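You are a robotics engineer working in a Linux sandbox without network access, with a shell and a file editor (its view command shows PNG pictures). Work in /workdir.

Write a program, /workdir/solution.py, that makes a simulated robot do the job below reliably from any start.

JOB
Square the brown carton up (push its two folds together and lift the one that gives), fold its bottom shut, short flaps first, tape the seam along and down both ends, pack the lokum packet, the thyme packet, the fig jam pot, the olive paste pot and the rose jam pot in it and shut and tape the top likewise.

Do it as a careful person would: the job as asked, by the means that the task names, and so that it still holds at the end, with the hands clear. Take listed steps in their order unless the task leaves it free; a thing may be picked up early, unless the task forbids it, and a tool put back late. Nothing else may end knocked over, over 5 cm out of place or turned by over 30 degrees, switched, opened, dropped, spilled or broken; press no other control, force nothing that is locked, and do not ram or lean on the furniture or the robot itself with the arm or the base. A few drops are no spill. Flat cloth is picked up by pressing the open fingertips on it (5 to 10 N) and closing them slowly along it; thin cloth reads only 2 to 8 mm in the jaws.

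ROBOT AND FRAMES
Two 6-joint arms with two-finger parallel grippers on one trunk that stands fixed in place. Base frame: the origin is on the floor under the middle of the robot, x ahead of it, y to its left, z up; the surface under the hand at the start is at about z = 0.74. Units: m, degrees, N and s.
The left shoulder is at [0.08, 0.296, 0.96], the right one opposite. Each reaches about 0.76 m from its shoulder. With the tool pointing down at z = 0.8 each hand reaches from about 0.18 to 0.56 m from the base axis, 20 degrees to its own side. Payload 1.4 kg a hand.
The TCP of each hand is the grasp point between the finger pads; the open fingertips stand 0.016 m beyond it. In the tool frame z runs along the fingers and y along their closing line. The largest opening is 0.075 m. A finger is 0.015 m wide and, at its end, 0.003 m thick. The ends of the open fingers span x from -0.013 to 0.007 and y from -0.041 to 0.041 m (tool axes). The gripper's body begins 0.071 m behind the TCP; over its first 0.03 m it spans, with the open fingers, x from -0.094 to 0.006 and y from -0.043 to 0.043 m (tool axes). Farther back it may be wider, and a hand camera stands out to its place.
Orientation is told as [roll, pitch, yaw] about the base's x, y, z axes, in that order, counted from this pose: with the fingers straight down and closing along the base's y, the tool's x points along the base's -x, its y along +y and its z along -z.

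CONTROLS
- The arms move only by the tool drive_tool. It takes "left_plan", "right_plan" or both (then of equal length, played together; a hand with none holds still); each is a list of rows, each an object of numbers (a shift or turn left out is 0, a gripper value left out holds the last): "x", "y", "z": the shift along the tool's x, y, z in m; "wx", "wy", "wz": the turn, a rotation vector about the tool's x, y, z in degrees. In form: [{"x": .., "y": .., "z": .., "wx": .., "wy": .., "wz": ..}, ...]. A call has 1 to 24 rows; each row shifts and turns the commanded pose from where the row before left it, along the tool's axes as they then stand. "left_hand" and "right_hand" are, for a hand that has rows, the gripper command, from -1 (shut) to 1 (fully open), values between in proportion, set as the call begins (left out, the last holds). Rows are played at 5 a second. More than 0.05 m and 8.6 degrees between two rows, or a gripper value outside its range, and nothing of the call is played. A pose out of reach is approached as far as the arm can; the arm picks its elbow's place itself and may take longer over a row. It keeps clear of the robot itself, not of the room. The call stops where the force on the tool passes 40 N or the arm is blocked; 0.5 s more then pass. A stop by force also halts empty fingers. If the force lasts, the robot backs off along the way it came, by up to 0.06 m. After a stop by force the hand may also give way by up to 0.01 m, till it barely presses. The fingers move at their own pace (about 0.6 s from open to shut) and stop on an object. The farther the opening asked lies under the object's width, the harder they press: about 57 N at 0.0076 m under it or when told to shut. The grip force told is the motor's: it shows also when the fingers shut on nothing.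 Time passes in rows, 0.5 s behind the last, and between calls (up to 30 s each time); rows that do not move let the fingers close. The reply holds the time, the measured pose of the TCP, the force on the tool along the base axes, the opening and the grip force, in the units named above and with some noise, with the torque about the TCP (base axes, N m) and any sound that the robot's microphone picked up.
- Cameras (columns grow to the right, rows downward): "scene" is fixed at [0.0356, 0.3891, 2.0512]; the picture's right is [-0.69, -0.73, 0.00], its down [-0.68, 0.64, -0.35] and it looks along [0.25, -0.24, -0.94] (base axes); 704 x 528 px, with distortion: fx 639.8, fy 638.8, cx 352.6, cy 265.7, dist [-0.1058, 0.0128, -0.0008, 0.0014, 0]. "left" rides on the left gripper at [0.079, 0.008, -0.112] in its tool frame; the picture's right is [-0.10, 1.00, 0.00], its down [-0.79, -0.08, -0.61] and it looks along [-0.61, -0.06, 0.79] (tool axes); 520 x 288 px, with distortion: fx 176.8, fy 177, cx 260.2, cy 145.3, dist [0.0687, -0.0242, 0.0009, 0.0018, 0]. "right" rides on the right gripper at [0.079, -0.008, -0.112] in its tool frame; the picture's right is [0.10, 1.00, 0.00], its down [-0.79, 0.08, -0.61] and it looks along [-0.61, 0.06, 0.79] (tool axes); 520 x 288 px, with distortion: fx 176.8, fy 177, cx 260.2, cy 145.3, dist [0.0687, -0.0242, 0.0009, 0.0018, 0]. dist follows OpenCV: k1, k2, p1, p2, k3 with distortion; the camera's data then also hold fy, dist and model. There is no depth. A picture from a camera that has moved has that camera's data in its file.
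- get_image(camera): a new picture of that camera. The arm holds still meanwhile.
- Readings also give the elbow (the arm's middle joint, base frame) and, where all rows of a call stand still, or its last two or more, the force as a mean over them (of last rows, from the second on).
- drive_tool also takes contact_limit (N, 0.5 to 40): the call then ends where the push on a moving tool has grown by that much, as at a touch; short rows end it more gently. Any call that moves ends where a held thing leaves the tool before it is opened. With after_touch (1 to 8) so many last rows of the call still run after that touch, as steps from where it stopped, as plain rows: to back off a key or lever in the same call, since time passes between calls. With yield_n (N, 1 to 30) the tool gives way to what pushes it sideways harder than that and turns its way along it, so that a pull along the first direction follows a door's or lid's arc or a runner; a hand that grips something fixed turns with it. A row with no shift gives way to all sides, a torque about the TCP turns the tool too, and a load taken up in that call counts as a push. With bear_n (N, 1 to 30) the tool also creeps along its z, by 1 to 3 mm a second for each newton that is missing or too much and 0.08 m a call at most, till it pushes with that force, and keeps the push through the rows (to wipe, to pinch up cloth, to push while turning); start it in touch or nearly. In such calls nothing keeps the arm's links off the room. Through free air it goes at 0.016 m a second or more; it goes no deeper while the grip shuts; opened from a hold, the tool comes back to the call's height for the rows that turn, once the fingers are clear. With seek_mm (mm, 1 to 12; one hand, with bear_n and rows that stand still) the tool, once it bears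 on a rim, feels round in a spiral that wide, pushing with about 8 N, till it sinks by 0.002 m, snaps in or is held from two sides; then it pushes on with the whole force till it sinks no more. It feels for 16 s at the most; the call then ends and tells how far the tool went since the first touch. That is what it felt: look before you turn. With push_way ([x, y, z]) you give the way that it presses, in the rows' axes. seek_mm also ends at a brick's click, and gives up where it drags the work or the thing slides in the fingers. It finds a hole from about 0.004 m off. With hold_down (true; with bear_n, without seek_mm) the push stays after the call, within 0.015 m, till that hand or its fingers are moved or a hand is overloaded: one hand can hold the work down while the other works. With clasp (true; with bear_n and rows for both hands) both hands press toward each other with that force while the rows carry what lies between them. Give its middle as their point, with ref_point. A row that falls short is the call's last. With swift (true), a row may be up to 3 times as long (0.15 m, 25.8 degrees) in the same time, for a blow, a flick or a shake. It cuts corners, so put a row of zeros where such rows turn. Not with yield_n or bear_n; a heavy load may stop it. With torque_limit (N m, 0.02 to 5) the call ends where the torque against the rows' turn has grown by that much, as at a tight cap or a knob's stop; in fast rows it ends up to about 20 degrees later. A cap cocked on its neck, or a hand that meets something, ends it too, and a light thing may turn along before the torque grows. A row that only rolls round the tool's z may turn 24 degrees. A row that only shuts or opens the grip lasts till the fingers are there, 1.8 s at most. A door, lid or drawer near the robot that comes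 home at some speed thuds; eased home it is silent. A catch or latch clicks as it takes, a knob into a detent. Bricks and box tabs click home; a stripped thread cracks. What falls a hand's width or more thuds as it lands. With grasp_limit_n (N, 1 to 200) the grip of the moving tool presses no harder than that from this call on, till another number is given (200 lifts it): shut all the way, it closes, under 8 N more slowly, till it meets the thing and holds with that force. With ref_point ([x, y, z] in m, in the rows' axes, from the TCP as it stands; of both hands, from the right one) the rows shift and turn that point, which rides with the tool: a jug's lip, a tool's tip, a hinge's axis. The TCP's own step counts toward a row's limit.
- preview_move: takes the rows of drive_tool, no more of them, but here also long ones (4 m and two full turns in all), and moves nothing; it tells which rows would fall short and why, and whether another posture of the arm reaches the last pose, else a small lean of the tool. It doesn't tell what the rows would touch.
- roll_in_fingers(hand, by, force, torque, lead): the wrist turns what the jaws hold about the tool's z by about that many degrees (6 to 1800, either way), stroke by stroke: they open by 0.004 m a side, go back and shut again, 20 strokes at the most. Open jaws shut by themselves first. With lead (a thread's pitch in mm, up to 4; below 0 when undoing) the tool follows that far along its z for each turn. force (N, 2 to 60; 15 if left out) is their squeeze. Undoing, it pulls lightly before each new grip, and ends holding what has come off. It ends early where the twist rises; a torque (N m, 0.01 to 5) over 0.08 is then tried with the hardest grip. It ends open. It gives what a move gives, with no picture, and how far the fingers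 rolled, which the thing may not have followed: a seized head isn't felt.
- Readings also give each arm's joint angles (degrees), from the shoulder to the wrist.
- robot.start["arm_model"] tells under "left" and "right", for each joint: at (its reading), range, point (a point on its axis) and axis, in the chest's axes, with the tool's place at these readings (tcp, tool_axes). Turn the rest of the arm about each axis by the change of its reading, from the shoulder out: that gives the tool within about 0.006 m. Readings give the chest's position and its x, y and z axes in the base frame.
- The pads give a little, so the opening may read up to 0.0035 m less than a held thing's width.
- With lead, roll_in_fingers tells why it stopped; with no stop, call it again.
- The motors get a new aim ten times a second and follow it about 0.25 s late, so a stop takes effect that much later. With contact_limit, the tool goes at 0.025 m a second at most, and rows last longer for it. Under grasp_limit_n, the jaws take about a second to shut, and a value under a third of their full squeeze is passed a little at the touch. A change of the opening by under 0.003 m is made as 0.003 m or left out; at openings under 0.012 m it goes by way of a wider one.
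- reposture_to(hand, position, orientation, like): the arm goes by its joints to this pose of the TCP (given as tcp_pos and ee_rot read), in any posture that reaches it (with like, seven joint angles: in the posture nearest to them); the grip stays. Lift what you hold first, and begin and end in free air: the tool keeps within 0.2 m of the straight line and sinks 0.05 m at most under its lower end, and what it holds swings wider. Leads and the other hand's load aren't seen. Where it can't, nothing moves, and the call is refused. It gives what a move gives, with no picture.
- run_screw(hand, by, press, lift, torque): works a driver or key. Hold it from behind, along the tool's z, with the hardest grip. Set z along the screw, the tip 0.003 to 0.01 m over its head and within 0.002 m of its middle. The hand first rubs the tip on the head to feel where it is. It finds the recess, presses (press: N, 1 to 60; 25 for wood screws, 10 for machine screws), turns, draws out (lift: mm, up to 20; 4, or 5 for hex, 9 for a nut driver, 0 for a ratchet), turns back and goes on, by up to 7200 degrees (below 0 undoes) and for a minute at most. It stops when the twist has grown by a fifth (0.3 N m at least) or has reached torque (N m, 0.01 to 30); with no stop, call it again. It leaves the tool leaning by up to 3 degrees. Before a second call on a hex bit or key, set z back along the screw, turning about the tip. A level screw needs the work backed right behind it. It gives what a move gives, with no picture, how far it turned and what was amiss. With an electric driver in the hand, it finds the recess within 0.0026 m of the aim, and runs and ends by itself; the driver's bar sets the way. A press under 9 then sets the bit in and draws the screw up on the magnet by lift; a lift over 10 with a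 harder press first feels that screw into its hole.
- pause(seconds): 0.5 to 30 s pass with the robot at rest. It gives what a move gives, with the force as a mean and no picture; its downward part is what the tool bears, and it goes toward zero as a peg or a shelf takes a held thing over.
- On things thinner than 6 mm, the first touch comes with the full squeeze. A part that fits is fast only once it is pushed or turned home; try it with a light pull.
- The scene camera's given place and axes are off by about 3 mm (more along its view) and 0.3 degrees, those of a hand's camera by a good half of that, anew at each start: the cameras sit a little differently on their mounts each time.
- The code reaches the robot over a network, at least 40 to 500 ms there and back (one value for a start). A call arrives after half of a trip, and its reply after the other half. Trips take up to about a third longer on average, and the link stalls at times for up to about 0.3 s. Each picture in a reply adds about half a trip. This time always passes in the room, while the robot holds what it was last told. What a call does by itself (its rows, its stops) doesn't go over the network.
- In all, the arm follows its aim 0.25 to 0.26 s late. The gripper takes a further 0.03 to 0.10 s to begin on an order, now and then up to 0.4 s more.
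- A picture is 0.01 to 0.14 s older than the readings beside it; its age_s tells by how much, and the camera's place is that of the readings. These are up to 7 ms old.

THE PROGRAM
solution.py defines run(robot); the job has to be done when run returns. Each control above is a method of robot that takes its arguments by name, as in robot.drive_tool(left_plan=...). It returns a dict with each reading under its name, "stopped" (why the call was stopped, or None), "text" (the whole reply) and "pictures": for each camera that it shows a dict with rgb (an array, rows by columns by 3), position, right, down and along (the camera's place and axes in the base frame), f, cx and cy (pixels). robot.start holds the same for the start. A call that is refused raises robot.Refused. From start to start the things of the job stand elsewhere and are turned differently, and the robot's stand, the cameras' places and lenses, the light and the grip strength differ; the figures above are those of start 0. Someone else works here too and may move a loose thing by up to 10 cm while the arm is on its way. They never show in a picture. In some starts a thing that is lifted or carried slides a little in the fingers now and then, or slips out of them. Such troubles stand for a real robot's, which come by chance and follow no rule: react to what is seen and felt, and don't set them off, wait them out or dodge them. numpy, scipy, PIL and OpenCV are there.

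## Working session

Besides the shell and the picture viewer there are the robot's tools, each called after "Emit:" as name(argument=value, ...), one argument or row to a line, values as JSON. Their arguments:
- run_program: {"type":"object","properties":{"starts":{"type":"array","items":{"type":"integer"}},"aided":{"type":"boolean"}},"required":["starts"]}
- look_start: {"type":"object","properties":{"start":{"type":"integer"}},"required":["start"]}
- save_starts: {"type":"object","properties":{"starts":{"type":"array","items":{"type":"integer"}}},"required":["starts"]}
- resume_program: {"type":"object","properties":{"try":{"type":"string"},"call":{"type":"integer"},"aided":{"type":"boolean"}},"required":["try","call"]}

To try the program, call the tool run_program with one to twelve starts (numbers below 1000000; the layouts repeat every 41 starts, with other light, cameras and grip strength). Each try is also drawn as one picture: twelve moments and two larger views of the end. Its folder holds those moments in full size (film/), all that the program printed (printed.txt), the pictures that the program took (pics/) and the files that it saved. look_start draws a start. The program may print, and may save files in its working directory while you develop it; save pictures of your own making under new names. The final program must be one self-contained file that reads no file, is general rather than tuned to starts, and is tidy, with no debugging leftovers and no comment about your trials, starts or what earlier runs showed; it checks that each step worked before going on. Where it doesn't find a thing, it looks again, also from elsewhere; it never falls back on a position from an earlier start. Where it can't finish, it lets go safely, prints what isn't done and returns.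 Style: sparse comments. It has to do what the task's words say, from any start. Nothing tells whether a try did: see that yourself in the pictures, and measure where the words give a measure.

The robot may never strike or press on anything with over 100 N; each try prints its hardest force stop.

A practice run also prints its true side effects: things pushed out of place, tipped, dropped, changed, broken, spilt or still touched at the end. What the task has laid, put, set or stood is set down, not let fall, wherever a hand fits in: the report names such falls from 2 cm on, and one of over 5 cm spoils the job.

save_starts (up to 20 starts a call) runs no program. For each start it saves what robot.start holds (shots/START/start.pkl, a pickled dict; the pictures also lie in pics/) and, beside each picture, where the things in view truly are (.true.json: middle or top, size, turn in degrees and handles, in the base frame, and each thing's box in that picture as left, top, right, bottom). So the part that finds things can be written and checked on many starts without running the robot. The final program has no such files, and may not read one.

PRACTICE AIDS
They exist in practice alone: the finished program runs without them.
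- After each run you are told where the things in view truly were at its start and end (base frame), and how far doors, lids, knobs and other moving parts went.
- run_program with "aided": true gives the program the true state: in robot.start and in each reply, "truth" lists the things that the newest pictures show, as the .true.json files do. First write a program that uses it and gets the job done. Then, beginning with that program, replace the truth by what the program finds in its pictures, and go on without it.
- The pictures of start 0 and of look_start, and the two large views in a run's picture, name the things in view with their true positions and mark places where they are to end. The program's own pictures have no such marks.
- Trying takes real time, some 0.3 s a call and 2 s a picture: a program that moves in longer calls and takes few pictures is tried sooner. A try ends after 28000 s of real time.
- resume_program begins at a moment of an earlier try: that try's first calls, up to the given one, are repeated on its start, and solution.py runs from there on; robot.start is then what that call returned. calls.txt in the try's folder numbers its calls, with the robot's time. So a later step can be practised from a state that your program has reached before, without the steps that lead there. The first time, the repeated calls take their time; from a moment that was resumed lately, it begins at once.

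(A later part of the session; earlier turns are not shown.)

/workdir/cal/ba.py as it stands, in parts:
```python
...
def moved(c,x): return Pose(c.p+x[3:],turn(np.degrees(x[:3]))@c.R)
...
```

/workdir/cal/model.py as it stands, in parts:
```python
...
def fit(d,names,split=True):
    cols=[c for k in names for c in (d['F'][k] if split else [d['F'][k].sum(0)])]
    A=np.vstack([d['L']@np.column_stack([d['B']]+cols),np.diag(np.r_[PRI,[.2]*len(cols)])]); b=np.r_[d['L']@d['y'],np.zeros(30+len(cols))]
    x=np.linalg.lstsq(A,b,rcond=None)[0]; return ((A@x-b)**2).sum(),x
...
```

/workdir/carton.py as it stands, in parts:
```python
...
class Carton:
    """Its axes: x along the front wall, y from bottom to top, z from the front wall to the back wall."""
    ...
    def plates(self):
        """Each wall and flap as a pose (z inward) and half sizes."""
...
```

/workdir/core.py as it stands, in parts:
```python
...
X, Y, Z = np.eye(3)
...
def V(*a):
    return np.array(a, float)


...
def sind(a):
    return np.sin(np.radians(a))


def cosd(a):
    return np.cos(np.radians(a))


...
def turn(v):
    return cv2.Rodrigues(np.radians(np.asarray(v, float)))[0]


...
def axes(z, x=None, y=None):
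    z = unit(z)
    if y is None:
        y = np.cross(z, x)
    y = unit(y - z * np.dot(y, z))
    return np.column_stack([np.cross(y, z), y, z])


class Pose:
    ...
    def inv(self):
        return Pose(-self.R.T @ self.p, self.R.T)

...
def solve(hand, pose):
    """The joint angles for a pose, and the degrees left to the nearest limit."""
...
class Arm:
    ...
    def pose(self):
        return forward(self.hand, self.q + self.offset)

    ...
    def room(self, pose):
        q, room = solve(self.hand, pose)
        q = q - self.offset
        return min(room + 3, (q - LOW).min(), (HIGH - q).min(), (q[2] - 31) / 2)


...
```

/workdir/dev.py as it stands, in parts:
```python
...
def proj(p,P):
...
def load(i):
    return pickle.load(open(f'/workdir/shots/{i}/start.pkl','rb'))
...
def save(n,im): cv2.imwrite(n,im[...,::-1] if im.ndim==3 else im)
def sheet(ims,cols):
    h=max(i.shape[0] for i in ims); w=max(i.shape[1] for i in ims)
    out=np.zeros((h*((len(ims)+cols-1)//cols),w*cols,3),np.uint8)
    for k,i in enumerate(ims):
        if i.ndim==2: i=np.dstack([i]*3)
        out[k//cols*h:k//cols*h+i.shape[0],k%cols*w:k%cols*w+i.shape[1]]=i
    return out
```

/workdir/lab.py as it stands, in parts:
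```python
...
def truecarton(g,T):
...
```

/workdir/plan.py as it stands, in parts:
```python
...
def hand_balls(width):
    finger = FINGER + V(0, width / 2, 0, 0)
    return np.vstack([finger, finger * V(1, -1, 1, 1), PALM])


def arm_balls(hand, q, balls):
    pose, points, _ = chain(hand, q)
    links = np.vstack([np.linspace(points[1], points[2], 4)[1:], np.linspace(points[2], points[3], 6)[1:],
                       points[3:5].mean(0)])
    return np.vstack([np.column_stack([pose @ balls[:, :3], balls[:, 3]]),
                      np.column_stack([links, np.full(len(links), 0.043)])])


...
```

View /workdir/v/a.png

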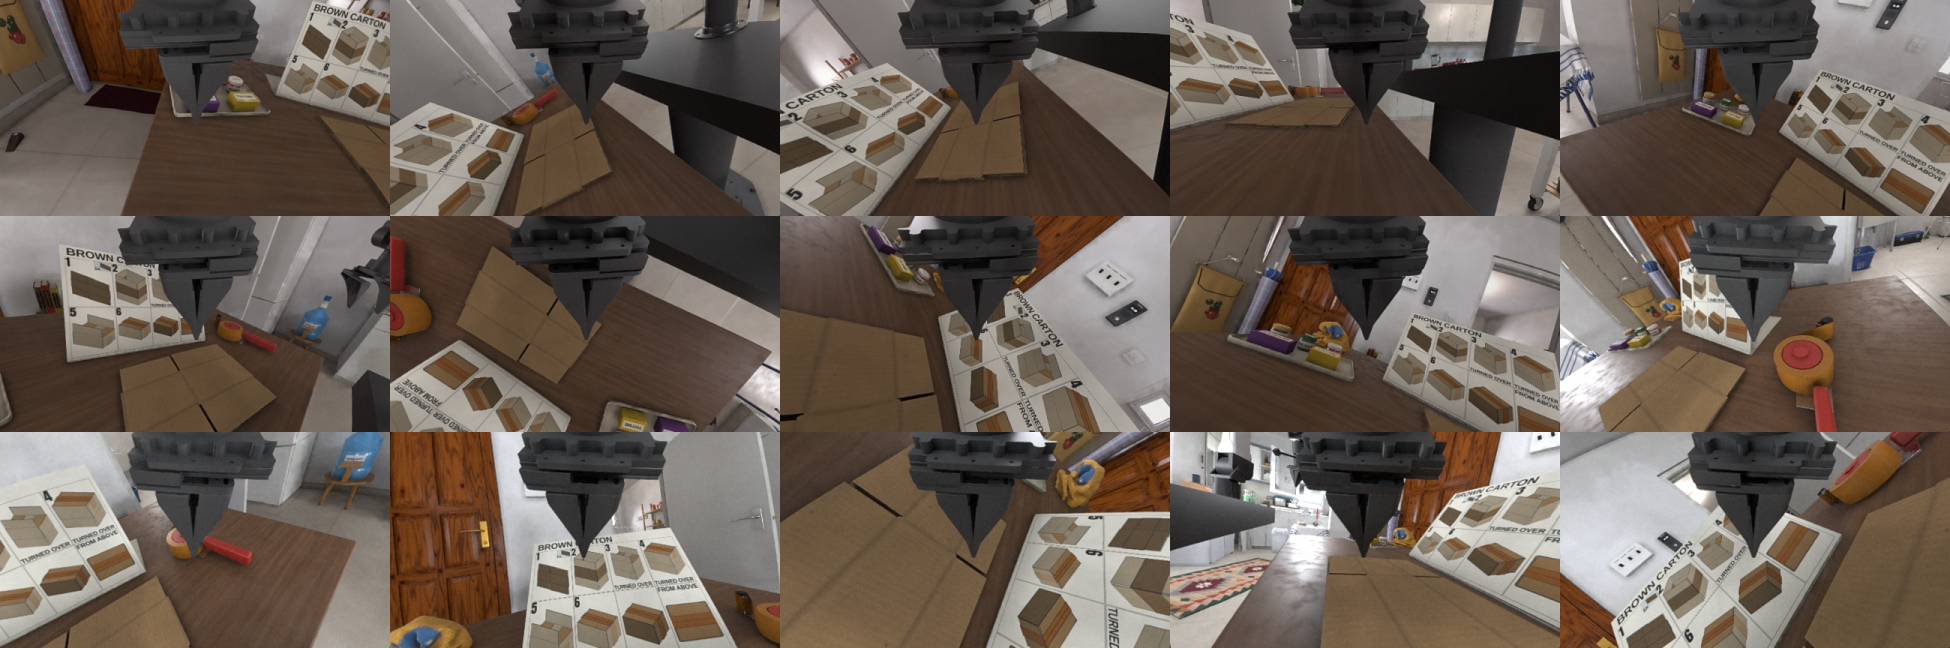

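```bash
cd /workdir && cat >> dev.py <<'E'
def scatter(groups,xr,yr,size=600):
    im=np.full((size,size,3),255,np.uint8); cols=[(0,0,0),(160,0,200),(220,190,0),(255,100,0),(0,150,0),(150,150,150),(0,100,255),(255,0,0),(0,200,200),(255,0,255)]
    X=lambda x:int((x-xr[0])/(xr[1]-xr[0])*size); Y=lambda y:int((yr[1]-y)/(yr[1]-yr[0])*size)
    for t in np.arange(-3,3,.5): cv2.line(im,(X(t),0),(X(t),size),(225,)*3); cv2.putText(im,f'{t}',(X(t),size-4),0,.4,(0,0,0))
    for t in np.arange(-3,3,.2): cv2.line(im,(0,Y(t)),(size,Y(t)),(225,)*3); cv2.putText(im,f'{t:.1f}',(0,Y(t)),0,.4,(0,0,0))
    for k,(n,(x,y)) in enumerate(groups.items()):
        for a,b in zip(x,y): cv2.circle(im,(X(a),Y(b)),1,cols[k%10],-1)
        cv2.putText(im,n,(40,14+14*k),0,.45,cols[k%10])
    return im
E
sed -i '/matplotlib/d; /^fig,ax/,$d' /tmp/c1.py; cat >> /tmp/c1.py <<'E'
A={n:np.vstack(v) for n,v in S.items()}; ye=lambda L:L[:,1]-.5*(L[:,0]+L[:,2])
save('/workdir/v/a.png',sheet([scatter({n:(L[:,0]-L[:,2],ye(L)) for n,L in A.items()},(-1.5,1.7),(-1,1.1)),scatter({n:(L.mean(1),ye(L)) for n,L in A.items()},(-1.5,1.7),(-1,1.1))],2))
E
python /tmp/c1.py
```

```text
[91. 67. 53.] [80. 61. 47.] [81. 58. 43.] [85. 63. 47.] [84. 61. 48.] [83. 60. 44.] [71. 55. 44.] [81. 62. 47.] [78. 58. 47.] [73. 54. 40.] [77. 55. 40.] [79. 57. 44.] [73. 55. 42.] [86. 67. 52.] [71. 53. 41.] [88. 63. 47.] [70. 51. 36.] [81. 62. 51.] [71. 53. 40.] [70. 54. 43.] [79. 54. 39.] [79. 62. 51.] [84. 61. 47.] [79. 56. 40.] [75. 54. 40.] [73. 52. 37.] [84. 63. 47.] [72. 53. 41.] [70. 54. 42.] [78. 56. 41.] [79. 60. 51.] [80. 57. 41.] [68. 51. 40.] [94. 70. 57.] [74. 56. 44.] [75. 58. 45.] [75. 56. 44.] [70. 51. 38.] [59. 44. 35.] [70. 49. 37.] 
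```

View /workdir/v/a.png

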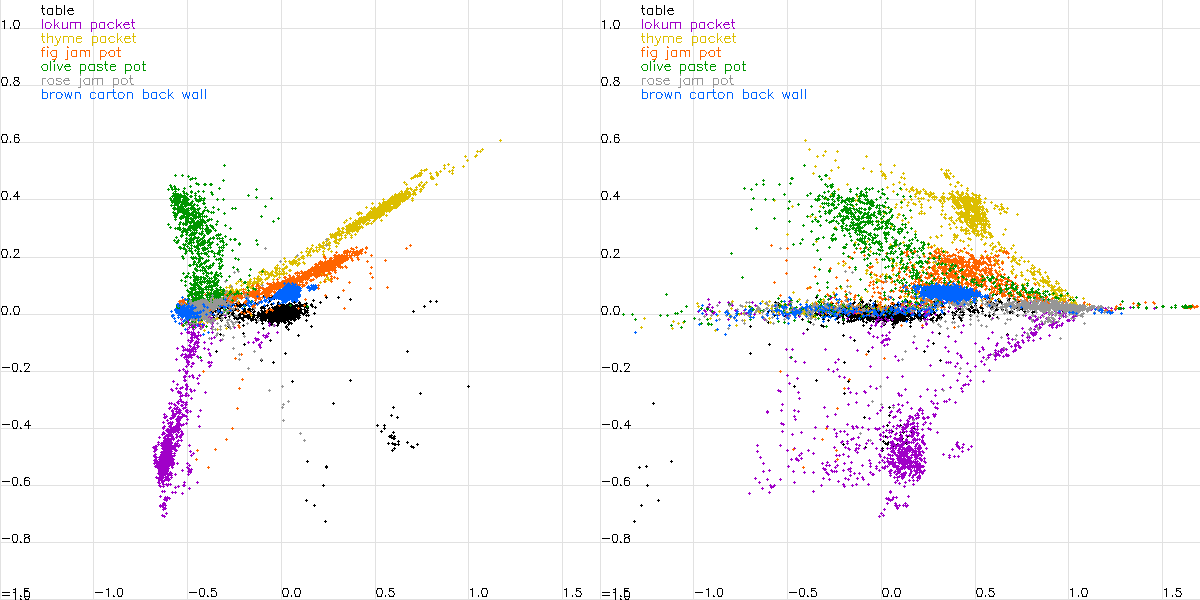

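```bash
cd /workdir && python - <<'E'
from dev import *
import glob
fs=['033*/pics/sfsleft_left','034*/pics/sr_right','041*/pics/sz_left','030*/pics/ss3_scene','046*/pics/sc_left']
ims=[]
for f in fs:
    im=cv2.imread(sorted(glob.glob('runs/'+f+'.png'))[-1])[...,::-1]
    im=im[150:438,150:670] if 'scene' in f else im[::-1,::-1]
    L=np.log(cv2.GaussianBlur(im.astype(np.float32),(0,0),.8)+3); ye=L[...,1]-.5*(L[...,0]+L[...,2]); red=L[...,0]-L[...,2]
    ims+=[(255*(im/255)**.7).astype(np.uint8),np.clip(128+ye*900,0,255).astype(np.uint8),np.clip(red*230,0,255).astype(np.uint8)]
save('v/a.png',sheet(ims,3))
E
```

```text
(no output)
```

View /workdir/v/a.png

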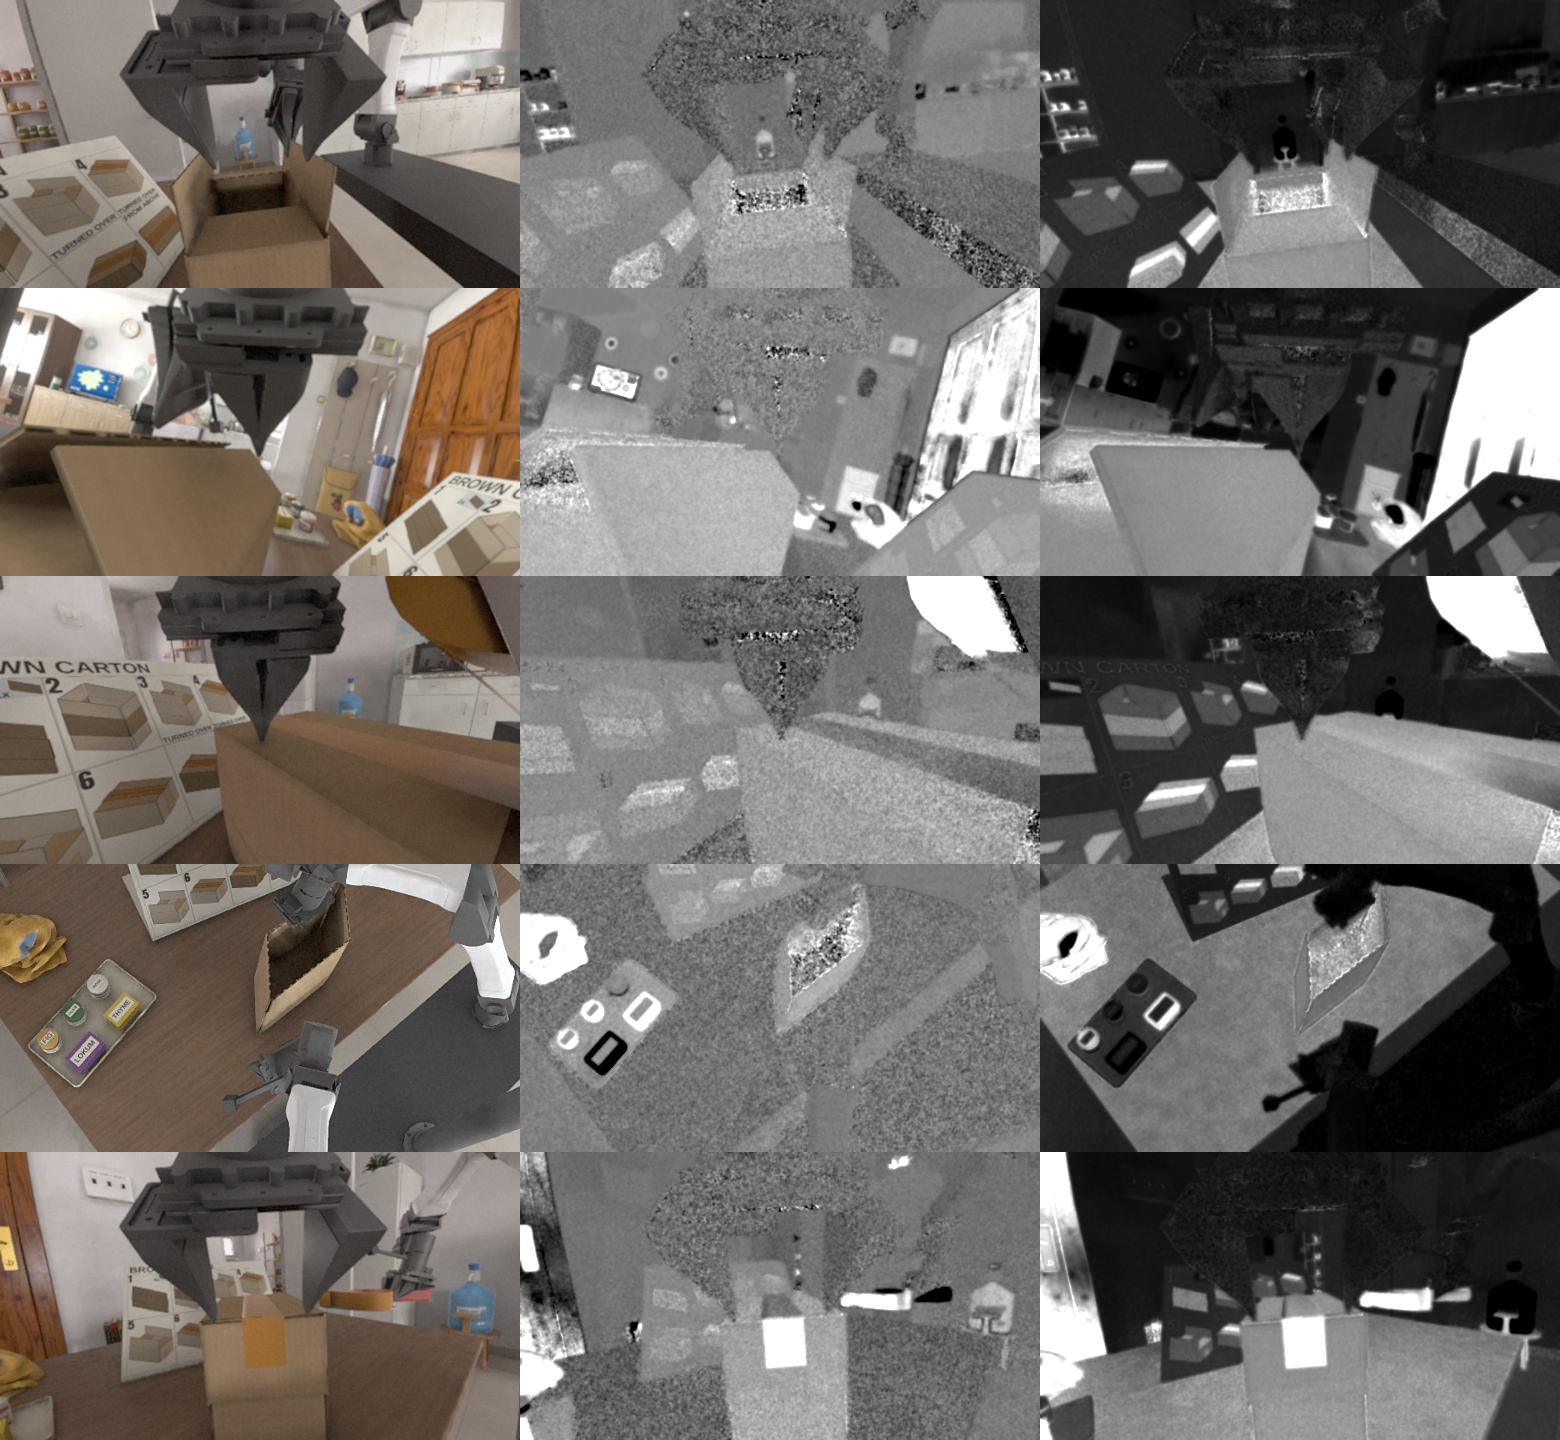

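```bash
cd /workdir && cat > /tmp/c2.py <<'E'
import sys; sys.path.insert(0,'/workdir'); sys.path.insert(0,'/workdir/cal')
from dev import *
from plan import *
rng=np.random.default_rng(0); ims=[]
for st in (34,75,116):
    Vs,M=pickle.load(open(f'cal/m{st}.pkl','rb')); cams,H,off=pickle.load(open(f'cal/b{st}.pkl','rb')); G={}
    for v,c in zip(Vs,cams):
        p=dict(v['p']); p.update(position=c.p,right=c.R[:,0],down=c.R[:,1],along=c.R[:,2])
        for n,P in (('c',V(.43,-.12,.75)+rng.uniform(-.09,.09,(200,3))*V(1,1,0)),('t',V(.42,.16,.74)+rng.uniform(-.07,.07,(200,3))*V(1,1,0))):
            uv=proj(p,P); h,w=p['rgb'].shape[:2]; uv=uv[np.isfinite(uv).all(1)]; uv=uv[(uv[:,0]>1)&(uv[:,0]<w-2)&(uv[:,1]>1)&(uv[:,1]<h-2)].round().astype(int)
            L=np.log(cv2.GaussianBlur(p['rgb'].astype(np.float32),(0,0),1)[uv[:,1],uv[:,0]]+3); L=L[L[:,0]-L[:,2]>.2]
            if len(L)>60: L=np.median(np.c_[L.mean(1),L[:,0]-L[:,2],L[:,1]-.5*(L[:,0]+L[:,2])],0); G.setdefault((v['h'],n),[]).append(L)
    for k,L in sorted(G.items()): L=np.array(L); print(st,k,len(L),np.median(L,0).round(3),L.std(0).round(3))
Vs,M=pickle.load(open(f'cal/m34.pkl','rb'))
for f,w in (('runs/054_start34/pics/sv10_left.pkl',0),('runs/054_start34/pics/sp_right.pkl',.075),('runs/054_start34/pics/sp_scene.pkl',.075)):
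    r=pickle.load(open(f,'rb')); h=list(r['pictures'])[0]; p=r['pictures'][h]; im=p['rgb'].copy()
    for a in ([h] if h!='scene' else SIDE):
      for b in arm_balls(a,r['q'][a],hand_balls(w)):
        z=(b[:3]-p['position'])@p['along']; uv=proj(p,b[:3])
        if z>.03 and np.isfinite(uv).all(): cv2.circle(im,tuple(int(x) for x in uv),int(p['f']*b[3]/z),(0,255,0))
    ims.append(im)
save('v/a.png',sheet(ims,3))
E
python /tmp/c2.py
```

```text
34 ('left', 'c') 40 [4.212 0.654 0.042] [0.051 0.012 0.003]
34 ('left', 't') 36 [ 3.941  0.612 -0.028] [0.057 0.019 0.002]
34 ('right', 'c') 38 [4.3   0.624 0.066] [0.056 0.033 0.009]
34 ('right', 't') 20 [ 4.389  0.312 -0.01 ] [0.197 0.134 0.009]
34 ('scene', 'c') 1 [4.352 0.586 0.057] [0. 0. 0.]
34 ('scene', 't') 1 [ 4.087  0.53  -0.014] [0. 0. 0.]
75 ('left', 'c') 41 [4.273 0.578 0.044] [0.052 0.01  0.002]
75 ('left', 't') 36 [ 4.005  0.55  -0.023] [0.073 0.04  0.005]
75 ('right', 'c') 33 [4.454 0.603 0.043] [0.074 0.046 0.01 ]
75 ('right', 't') 22 [ 4.516  0.303 -0.031] [0.195 0.118 0.011]
75 ('scene', 'c') 1 [4.607 0.53  0.039] [0. 0. 0.]
75 ('scene', 't') 1 [ 4.37   0.488 -0.025] [0. 0. 0.]
116 ('left', 'c') 41 [4.427 0.585 0.041] [0.057 0.011 0.003]
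116 ('left', 't') 25 [ 4.143  0.561 -0.022] [0.072 0.022 0.002]
116 ('right', 'c') 34 [4.539 0.515 0.05 ] [0.053 0.033 0.009]
116 ('right', 't') 9 [ 4.516  0.354 -0.015] [0.152 0.1   0.011]
116 ('scene', 'c') 1 [4.595 0.575 0.047] [0. 0. 0.]
116 ('scene', 't') 1 [ 4.34   0.537 -0.019] [0. 0. 0.]
```

View /workdir/v/a.png

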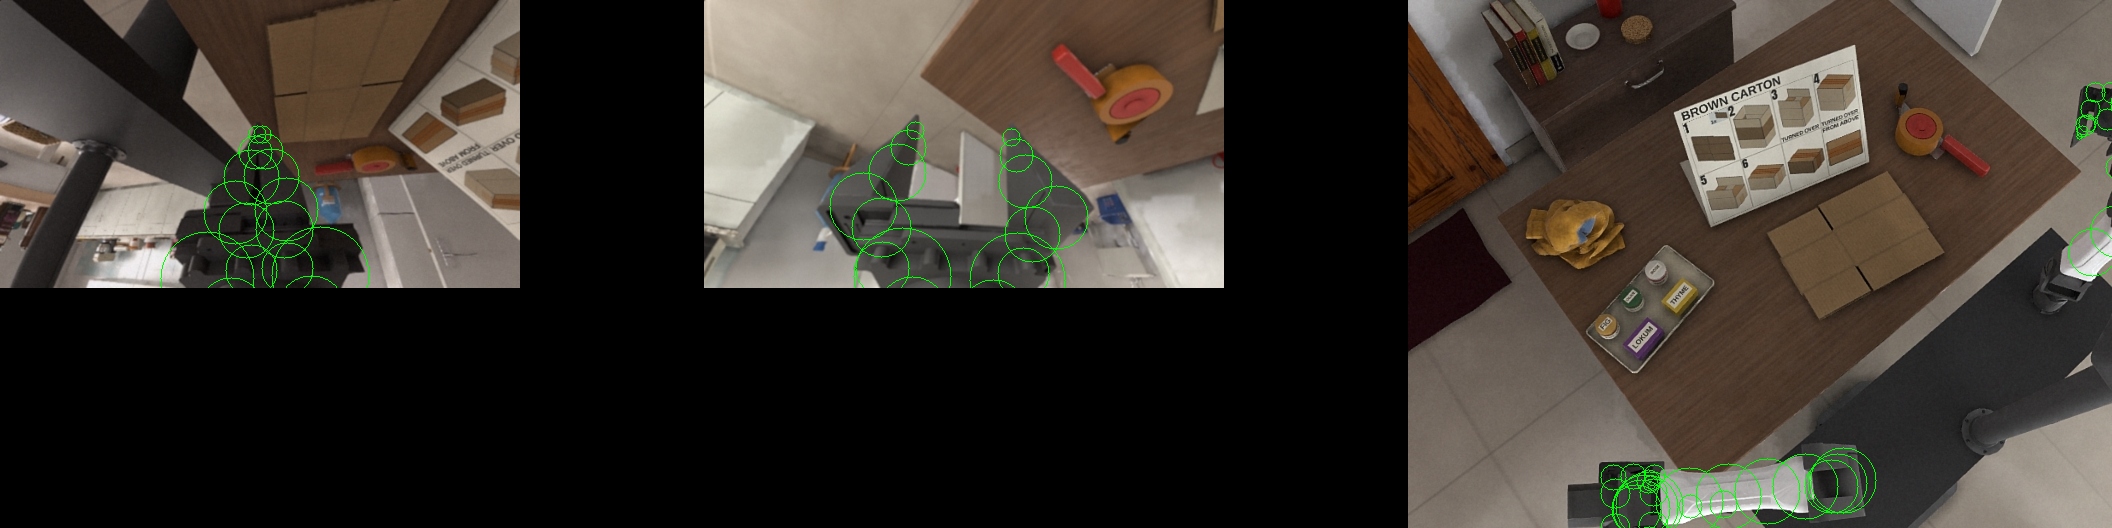

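```bash
cd /workdir && cat > sight.py <<'E'
from plan import *

# ---------------------------------------------------------------- pictures

CORNERS = np.array([[a, b, c] for a in (-1, 1) for b in (-1, 1) for c in (-1, 1)], float)


def tones(rgb):
    """Brightness, redness and yellowness."""
    r, g, b = np.moveaxis(np.log(rgb + np.float32(3)), -1, 0)
    return np.stack([(r + g + b) / 3, r - b, g - (r + b) / 2], -1)


def lookup(image, uv, outside=0):
    flat = np.float32(uv).reshape(-1, uv.shape[-2], 2)
    out = cv2.remap(image, flat, None, cv2.INTER_LINEAR, borderValue=[outside] * 4)
    return out.reshape(uv.shape[:-1] + image.shape[2:])


class View:
    """A picture with its camera's true pose; `free` is 0 where the robot hides the room."""

    def __init__(self, camera, picture, pose, balls):
        self.camera, self.pose, self.rgb = camera, pose, picture['rgb']
        self.f = V(picture['f'], picture.get('fy', picture['f']))
        self.centre = V(picture['cx'], picture['cy'])
        self.lens = np.array(picture.get('dist', np.zeros(5)), float)
        self.matrix = np.array([[self.f[0], 0, self.centre[0]], [0, self.f[1], self.centre[1]], [0, 0, 1]])
        self.tone = tones(cv2.GaussianBlur(self.rgb.astype(np.float32), (0, 0), 0.7))
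        robot = np.zeros(self.rgb.shape[:2], np.uint8)
        for ball in balls:
            ray = ball[:3] - pose.p
            if np.linalg.norm(ray) > 1.5 * ball[3] + 0.012 and ray @ pose.R[:, 2] > 0.02:
                across = axes(ray, x=V(0.36, 0.48, 0.8))[:, :2] * (1.15 * ball[3] + 0.006 + 0.012 * np.linalg.norm(ray))
                rim = self.project(ball[:3] + np.array([across @ V(cosd(a), sind(a)) for a in range(0, 360, 30)]), True)
                cv2.fillConvexPoly(robot, np.int32(rim), 1)
        grey = ndi.binary_opening(cv2.GaussianBlur(self.tone[..., 1], (0, 0), 1) < 0.3) | (self.tone[..., 0] < 2.6)
        self.free = np.float32(~ndi.binary_dilation((robot > 0) & grey, iterations=3))
        self.free[[0, 1, -2, -1]] = self.free[:, [0, 1, -2, -1]] = 0
        self.kept = {}

    def project(self, points, clamp=False):
        local = (points - self.pose.p) @ self.pose.R
        xy = local[..., :2] / np.maximum(local[..., 2:], 1e-3)
        r2 = (xy ** 2).sum(-1, keepdims=True)
        k1, k2, p1, p2, k3 = self.lens
        near = np.minimum(r2, 3.0)
        bent = xy * (1 + near * (k1 + near * (k2 + near * k3)))
        bent = bent + (r2 < 3) * (2 * xy * (xy @ V(p2, p1))[..., None] + near * V(p2, p1))
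        uv = np.clip(bent * self.f + self.centre, -4000, 4000)
        return uv if clamp else np.where(local[..., 2:] > 0.02, uv, -99)

    def rays(self, uv):
        flat = cv2.undistortPointsIter(np.float64(uv).reshape(-1, 1, 2), self.matrix, self.lens, None, None, (3, 30, 1e-9))
        local = np.column_stack([flat.reshape(-1, 2), np.ones(len(flat))])
        return local / np.linalg.norm(local, axis=1, keepdims=True)

    def slopes(self):
        if 'slopes' not in self.kept:
            grain = V(0.02, 0.025, 0.02) + V(0.3, 0.6, 0.6) * np.exp(-self.tone[..., :1])
            self.kept['slopes'] = [np.float32(cv2.Sobel(self.tone, -1, *d, scale=1 / 8) / grain) for d in ((1, 0), (0, 1))]
        return self.kept['slopes']

    def contrast(self, uv, normal, offsets):
        """How strong an edge of that normal is, at each offset from each place: 0 to 1."""
        along = normal[:, ::-1] * V(-1, 1)
        grid = (uv[:, None, None] + offsets[:, None, None] * normal[:, None, None]
                + np.linspace(-3.5, 3.5, 5)[:, None] * along[:, None, None]).reshape(len(uv), -1, 2)
        across, down = (lookup(s, grid).reshape(len(uv), -1, 5, 3).mean(2) for s in self.slopes())
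        power = ((across * normal[:, :1, None] + down * normal[:, 1:, None]) ** 2).sum(-1)
        aside = ((across * along[:, :1, None] + down * along[:, 1:, None]) ** 2).sum(-1)
        free = lookup(self.free, uv[:, None] + offsets[:, None] * normal[:, None])
        return np.sqrt(power) * free * power / (power + 3 * aside + 1e-6)


# ---------------------------------------------------------------- fitting models of boxes to edges

class Boxes:
    def __init__(self, boxes):
        boxes = list(boxes)
        self.p = np.array([pose.p for pose, _ in boxes])
        self.R = np.array([pose.R for pose, _ in boxes])
        self.half = np.array([half for _, half in boxes])

    def place(self, index, local):
        return self.p[index] + np.einsum('nij,nj->ni', self.R[index], local * self.half[index])

    def corners(self):
        return self.p[:, None] + np.einsum('bij,bcj->bci', self.R, CORNERS * self.half[:, None])

    def hide(self, eye, points):
        start = np.einsum('bi,bij->bj', eye - self.p, self.R)
        way = np.einsum('ni,bij->nbj', points - eye, self.R) + 1e-12
        reach = np.abs((self.half - 0.0003) / way)
        enter, leave = (-start / way - reach).max(2), (-start / way + reach).min(2)
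        return ((enter < leave) & (enter < 0.998) & (leave > 0)).any(1)

    def outline(self, view, step=0.009):
        """Points on the boxes' contours that the view shows: box, place in it, and the edge's axis."""
        facing = np.einsum('bi,bij->bj', view.pose.p - self.p, self.R) / self.half
        found = []
        for b, half in enumerate(self.half):
            for axis in np.flatnonzero(half > step / 2):
                i, j = (axis + 1) % 3, (axis + 2) % 3
                count = int(2 * half[axis] / step)
                for s, t in ((-1, -1), (-1, 1), (1, -1), (1, 1)):
                    if (s * facing[b, i] > 1) != (t * facing[b, j] > 1):
                        part = np.empty((count, 5))
                        part[:, [i, j, 3, 4]] = s, t, b, axis
                        part[:, axis] = (2 * np.arange(count) + 1) / count - 1
                        found.append(part)
        found = np.vstack(found)
        index, local, axis = found[:, 3].astype(int), found[:, :3], found[:, 4].astype(int)
        points = self.place(index, local)
        uv = view.project(points)
        along = view.project(points + 0.002 * self.R[index, :, axis]) - uv
        size = np.linalg.norm(along, axis=1)
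        keep = (lookup(view.free, uv[None])[0] > 0.99) & (size > 0.2) & (size < 20)
        keep[keep] = ~self.hide(view.pose.p, points[keep])
        return index[keep], local[keep], uv[keep], along[keep, ::-1] * V(-1, 1) / size[keep, None]


def nearest_edges(view, uv, normal, blur):
    """For each place, the offset of the edge near it in pixels, and the trust in it."""
    offsets = np.arange(-2.5 * blur - 1.5, 2.5 * blur + 1.6, 0.5)
    strength = view.contrast(uv, normal, offsets)
    before, here, after = strength[:, :-2], strength[:, 1:-1], strength[:, 2:]
    peak = (here > before) & (here >= after)
    place = offsets[1:-1] + 0.25 * (before - after) / np.minimum(before + after - 2 * here, -1e-6) * peak
    weight = peak * here ** 2 / (here ** 2 + 1) * here ** 0.5 * np.exp(-0.5 * (place / blur) ** 2)
    total = weight.sum(1)
    return (weight * place).sum(1) / (total + 1e-9), total / (total + 0.3)


def fit_edges(views, build, x, prior, spread, blurs=(0.006, 0.004, 0.003, 0.002, 0.0015, 0.001, 0.001)):
    """Refines the parameters x of build(x). Also gives their uncertainty and the share of edges found."""
    x, spread = np.array(x, float), np.array(spread, float)
    for blur in blurs:
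        model = build(x)
        nudged = [build(x + 0.01 * s * e) for s, e in zip(spread, np.eye(len(x)))]
        H, pull, trusts = np.eye(len(x)), (prior - x) / spread, []
        for view in views:
            index, local, uv, normal = model.outline(view)
            if len(uv) < 5:
                continue
            pixels = max(0.8, blur * view.f[0] / np.linalg.norm(model.p.mean(0) - view.pose.p))
            offset, trust = nearest_edges(view, uv, normal, pixels)
            J = 100 * np.column_stack([((view.project(m.place(index, local)) - uv) * normal).sum(1) for m in nudged])
            H += J.T @ (J * trust[:, None]) / (2 * pixels) ** 2
            pull += J.T @ (offset * trust) / (2 * pixels) ** 2
            trusts += list(trust)
        x += spread * np.linalg.solve(H, pull) * (1.4 if blur > 0.001 else 1)
    return x, spread * np.sqrt(np.diag(np.linalg.inv(H))), np.mean(trusts or [0])
E
cat > /tmp/t1.py <<'E'
import sys; sys.path.insert(0,'/workdir'); sys.path.insert(0,'/workdir/cal')
from sight import *
import model, pickle, dev, lab
np.set_printoptions(precision=2,suppress=True,linewidth=200)
from ba import moved
names=['dir0','s3_0.1','g3','s4_0.1','g4','g1','g2','dir1','dir4','dir5']
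class G: mem={}
for d in model.load():
    x=model.fit(d,names,False)[1]; A=np.column_stack([d['B']]+[d['F'][k].sum(0) for k in names]); res=(A@x-d['y']).reshape(-1,6)
    print(d['st'],x[:6],x[12:18],dict(zip(names,x[30:].round(2).tolist())))
    views=[]
    for v,c,r in zip(d['Vs'],d['cams'],res):
        if v['name'][0]=='w': continue
        balls=arm_balls(v['h'],v['q'],hand_balls(0)) if v['h']!='scene' else []
        cam=moved(c,r); k=cam@v['cam'].inv()
        views.append(View(v['h'],v['p'],cam,[np.r_[k@b[:3],b[3]] for b in balls]))
    T=lab.tr(pickle.load(open('runs/054_start34/pics/sp_scene.pkl','rb'))); G.mem={}; c0=lab.truecarton(G,T)
    build=lambda x:Boxes(Carton(Pose(c0.pose.p+x[:3],turn(x[3:6])@c0.pose.R),2+x[6]).plates().values())
    for n in ('left','right','scene'):
        sd=V(.01,.01,.01,2,2,2,.01) if n!='scene' else V(.01,.01,1e-5,1e-3,1e-3,2,.01)
        x,s,t=fit_edges([v for v in views if v.camera==n],build,np.zeros(7),np.zeros(7),sd); print('  ',n,x[:3]*1000,x[3:],s[:3]*1000,round(t,2))
    if d['st']==75:
        ims=[]
        for v in views[5::14][:6]:
            im=v.rgb.copy(); im[v.free==0]//=2; im=cv2.resize(im,None,fx=2,fy=2,interpolation=cv2.INTER_CUBIC)
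            for uv in build(np.zeros(7)).outline(v)[2]: cv2.circle(im,tuple(np.int32(np.round(uv*2+.5))),1,(0,255,0),-1)
            ims.append(im)
        dev.save('v/a.png',dev.sheet(ims,2))
E
time python /tmp/t1.py
```

```text
34 [-0.12  0.6   0.09  3.01  0.02 -0.65] [ 0.54  0.33 -0.24  2.79  0.65 -1.79] {'dir0': -0.15, 's3_0.1': 0.2, 'g3': 0.29, 's4_0.1': 0.13, 'g4': 0.34, 'g1': 0.04, 'g2': 0.01, 'dir1': -0.04, 'dir4': -0.03, 'dir5': -0.05}Traceback (most recent call last):
  File "/tmp/t1.py", line 17, in <module>
    T=lab.tr(pickle.load(open('runs/054_start34/pics/sp_scene.pkl','rb'))); G.mem={}; c0=lab.truecarton(G,T)
                                                                                         ~~~~~~~~~~~~~~^^^^^
  File "/workdir/lab.py", line 93, in truecarton
    R=Rotation.align_vectors(B-B.mean(0),A-A.mean(0))[0].as_matrix()
      ~~~~~~~~~~~~~~~~~~~~~~^^^^^^^^^^^^^^^^^^^^^^^^^
  File "scipy/spatial/transform/_rotation.pyx", line 3560, in scipy.spatial.transform._rotation.Rotation.align_vectors
ValueError: Cannot align zero length primary vectors

real	0m2.439s
user	0m2.582s
sys	0m0.418s
```

View /workdir/v/a.png

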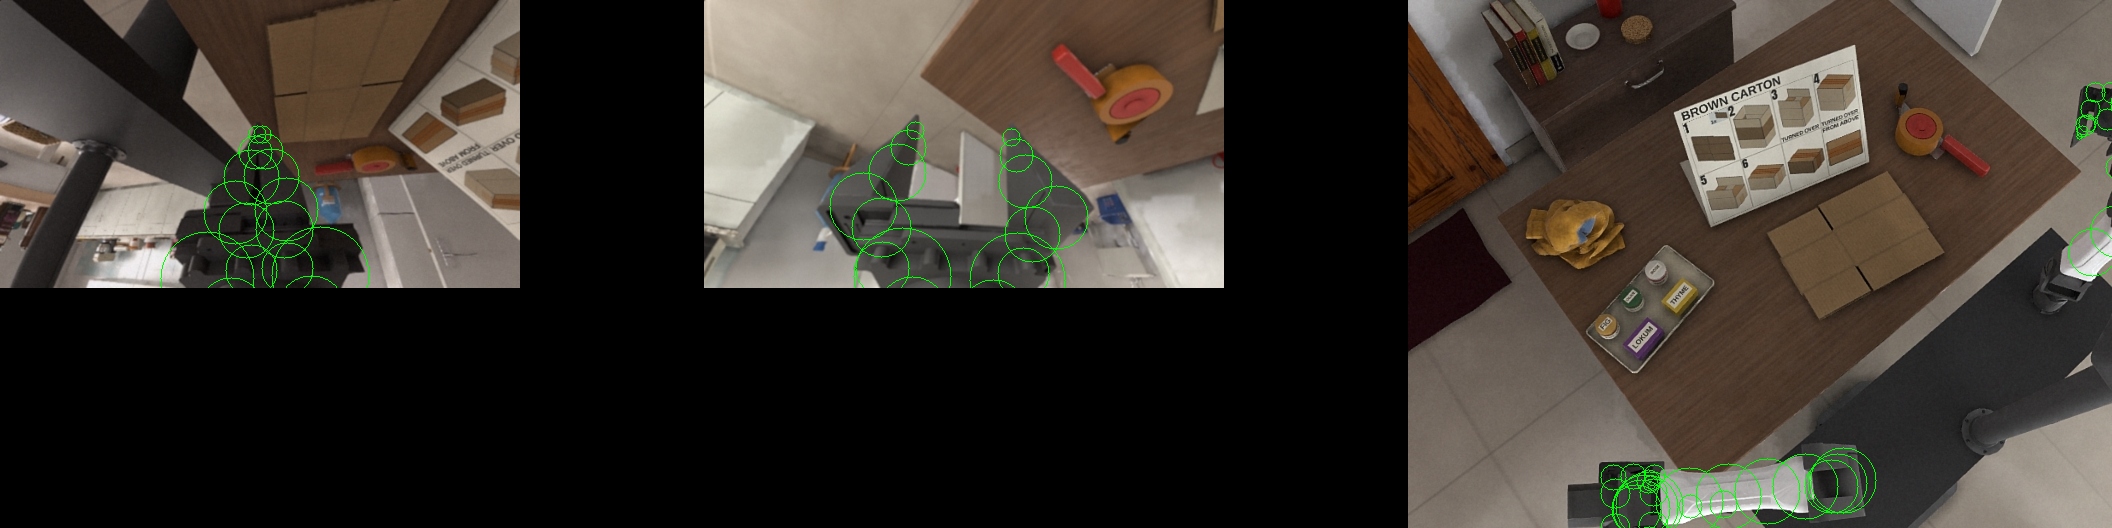

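```bash
cd /workdir && rm -f v/a.png && sed -i "s|T=lab.tr(pickle.load(open('runs/054_start34/pics/sp_scene.pkl','rb')))|T=lab.tr({'truth':dev.truth(34).values()})|" /tmp/t1.py && time python /tmp/t1.py
```

```text
34 [-0.12  0.6   0.09  3.01  0.02 -0.65] [ 0.54  0.33 -0.24  2.79  0.65 -1.79] {'dir0': -0.15, 's3_0.1': 0.2, 'g3': 0.29, 's4_0.1': 0.13, 'g4': 0.34, 'g1': 0.04, 'g2': 0.01, 'dir1': -0.04, 'dir4': -0.03, 'dir5': -0.05}
   left [-8.73  1.07 -0.25] [ 0.38 -0.24  0.61 -0.  ] [0.14 0.11 0.11] 0.44
   right [-14.25  -0.6   -1.31] [0.19 1.38 0.53 0.  ] [0.06 0.07 0.09] 0.68
   scene [-13.44   2.94  -0.  ] [-0.    0.    0.41  0.  ] [0.34 0.39 0.01] 0.77
75 [-0.21  0.57  0.2   3.13  0.03 -0.55] [ 0.57  0.29 -0.13  2.8   0.6  -1.53] {'dir0': -0.15, 's3_0.1': 0.16, 'g3': 0.28, 's4_0.1': 0.15, 'g4': 0.19, 'g1': 0.04, 'g2': -0.0, 'dir1': -0.06, 'dir4': -0.06, 'dir5': -0.05}
   left [-14.37   0.53  -0.48] [ 0.4   0.5   0.22 -0.  ] [0.07 0.08 0.09] 0.66
   right [-14.31  -0.66  -1.11] [-0.16  0.77  0.47  0.  ] [0.07 0.08 0.11] 0.63
   scene [-14.13   1.23  -0.  ] [0.   0.   0.65 0.  ] [0.3  0.34 0.01] 0.76
116 [-0.12  0.7  -0.04  3.05  0.03 -0.76] [ 0.52  0.31 -0.16  2.66  0.66 -1.62] {'dir0': -0.15, 's3_0.1': 0.16, 'g3': 0.28, 's4_0.1': 0.13, 'g4': 0.31, 'g1': 0.04, 'g2': 0.02, 'dir1': -0.05, 'dir4': -0.06, 'dir5': -0.04}
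   left [-10.25   2.32  -0.41] [ 0.41  0.48 -1.2   0.  ] [0.1 0.1 0.1] 0.47
   right [-1.87 -2.55 -2.72] [-0.11  0.34  0.37  0.  ] [0.15 0.07 0.12] 0.35
   scene [-14.     2.35  -0.  ] [0.  0.  0.4 0. ] [0.32 0.38 0.01] 0.77
real	0m10.297s
user	0m10.280s
sys	0m0.783s
```

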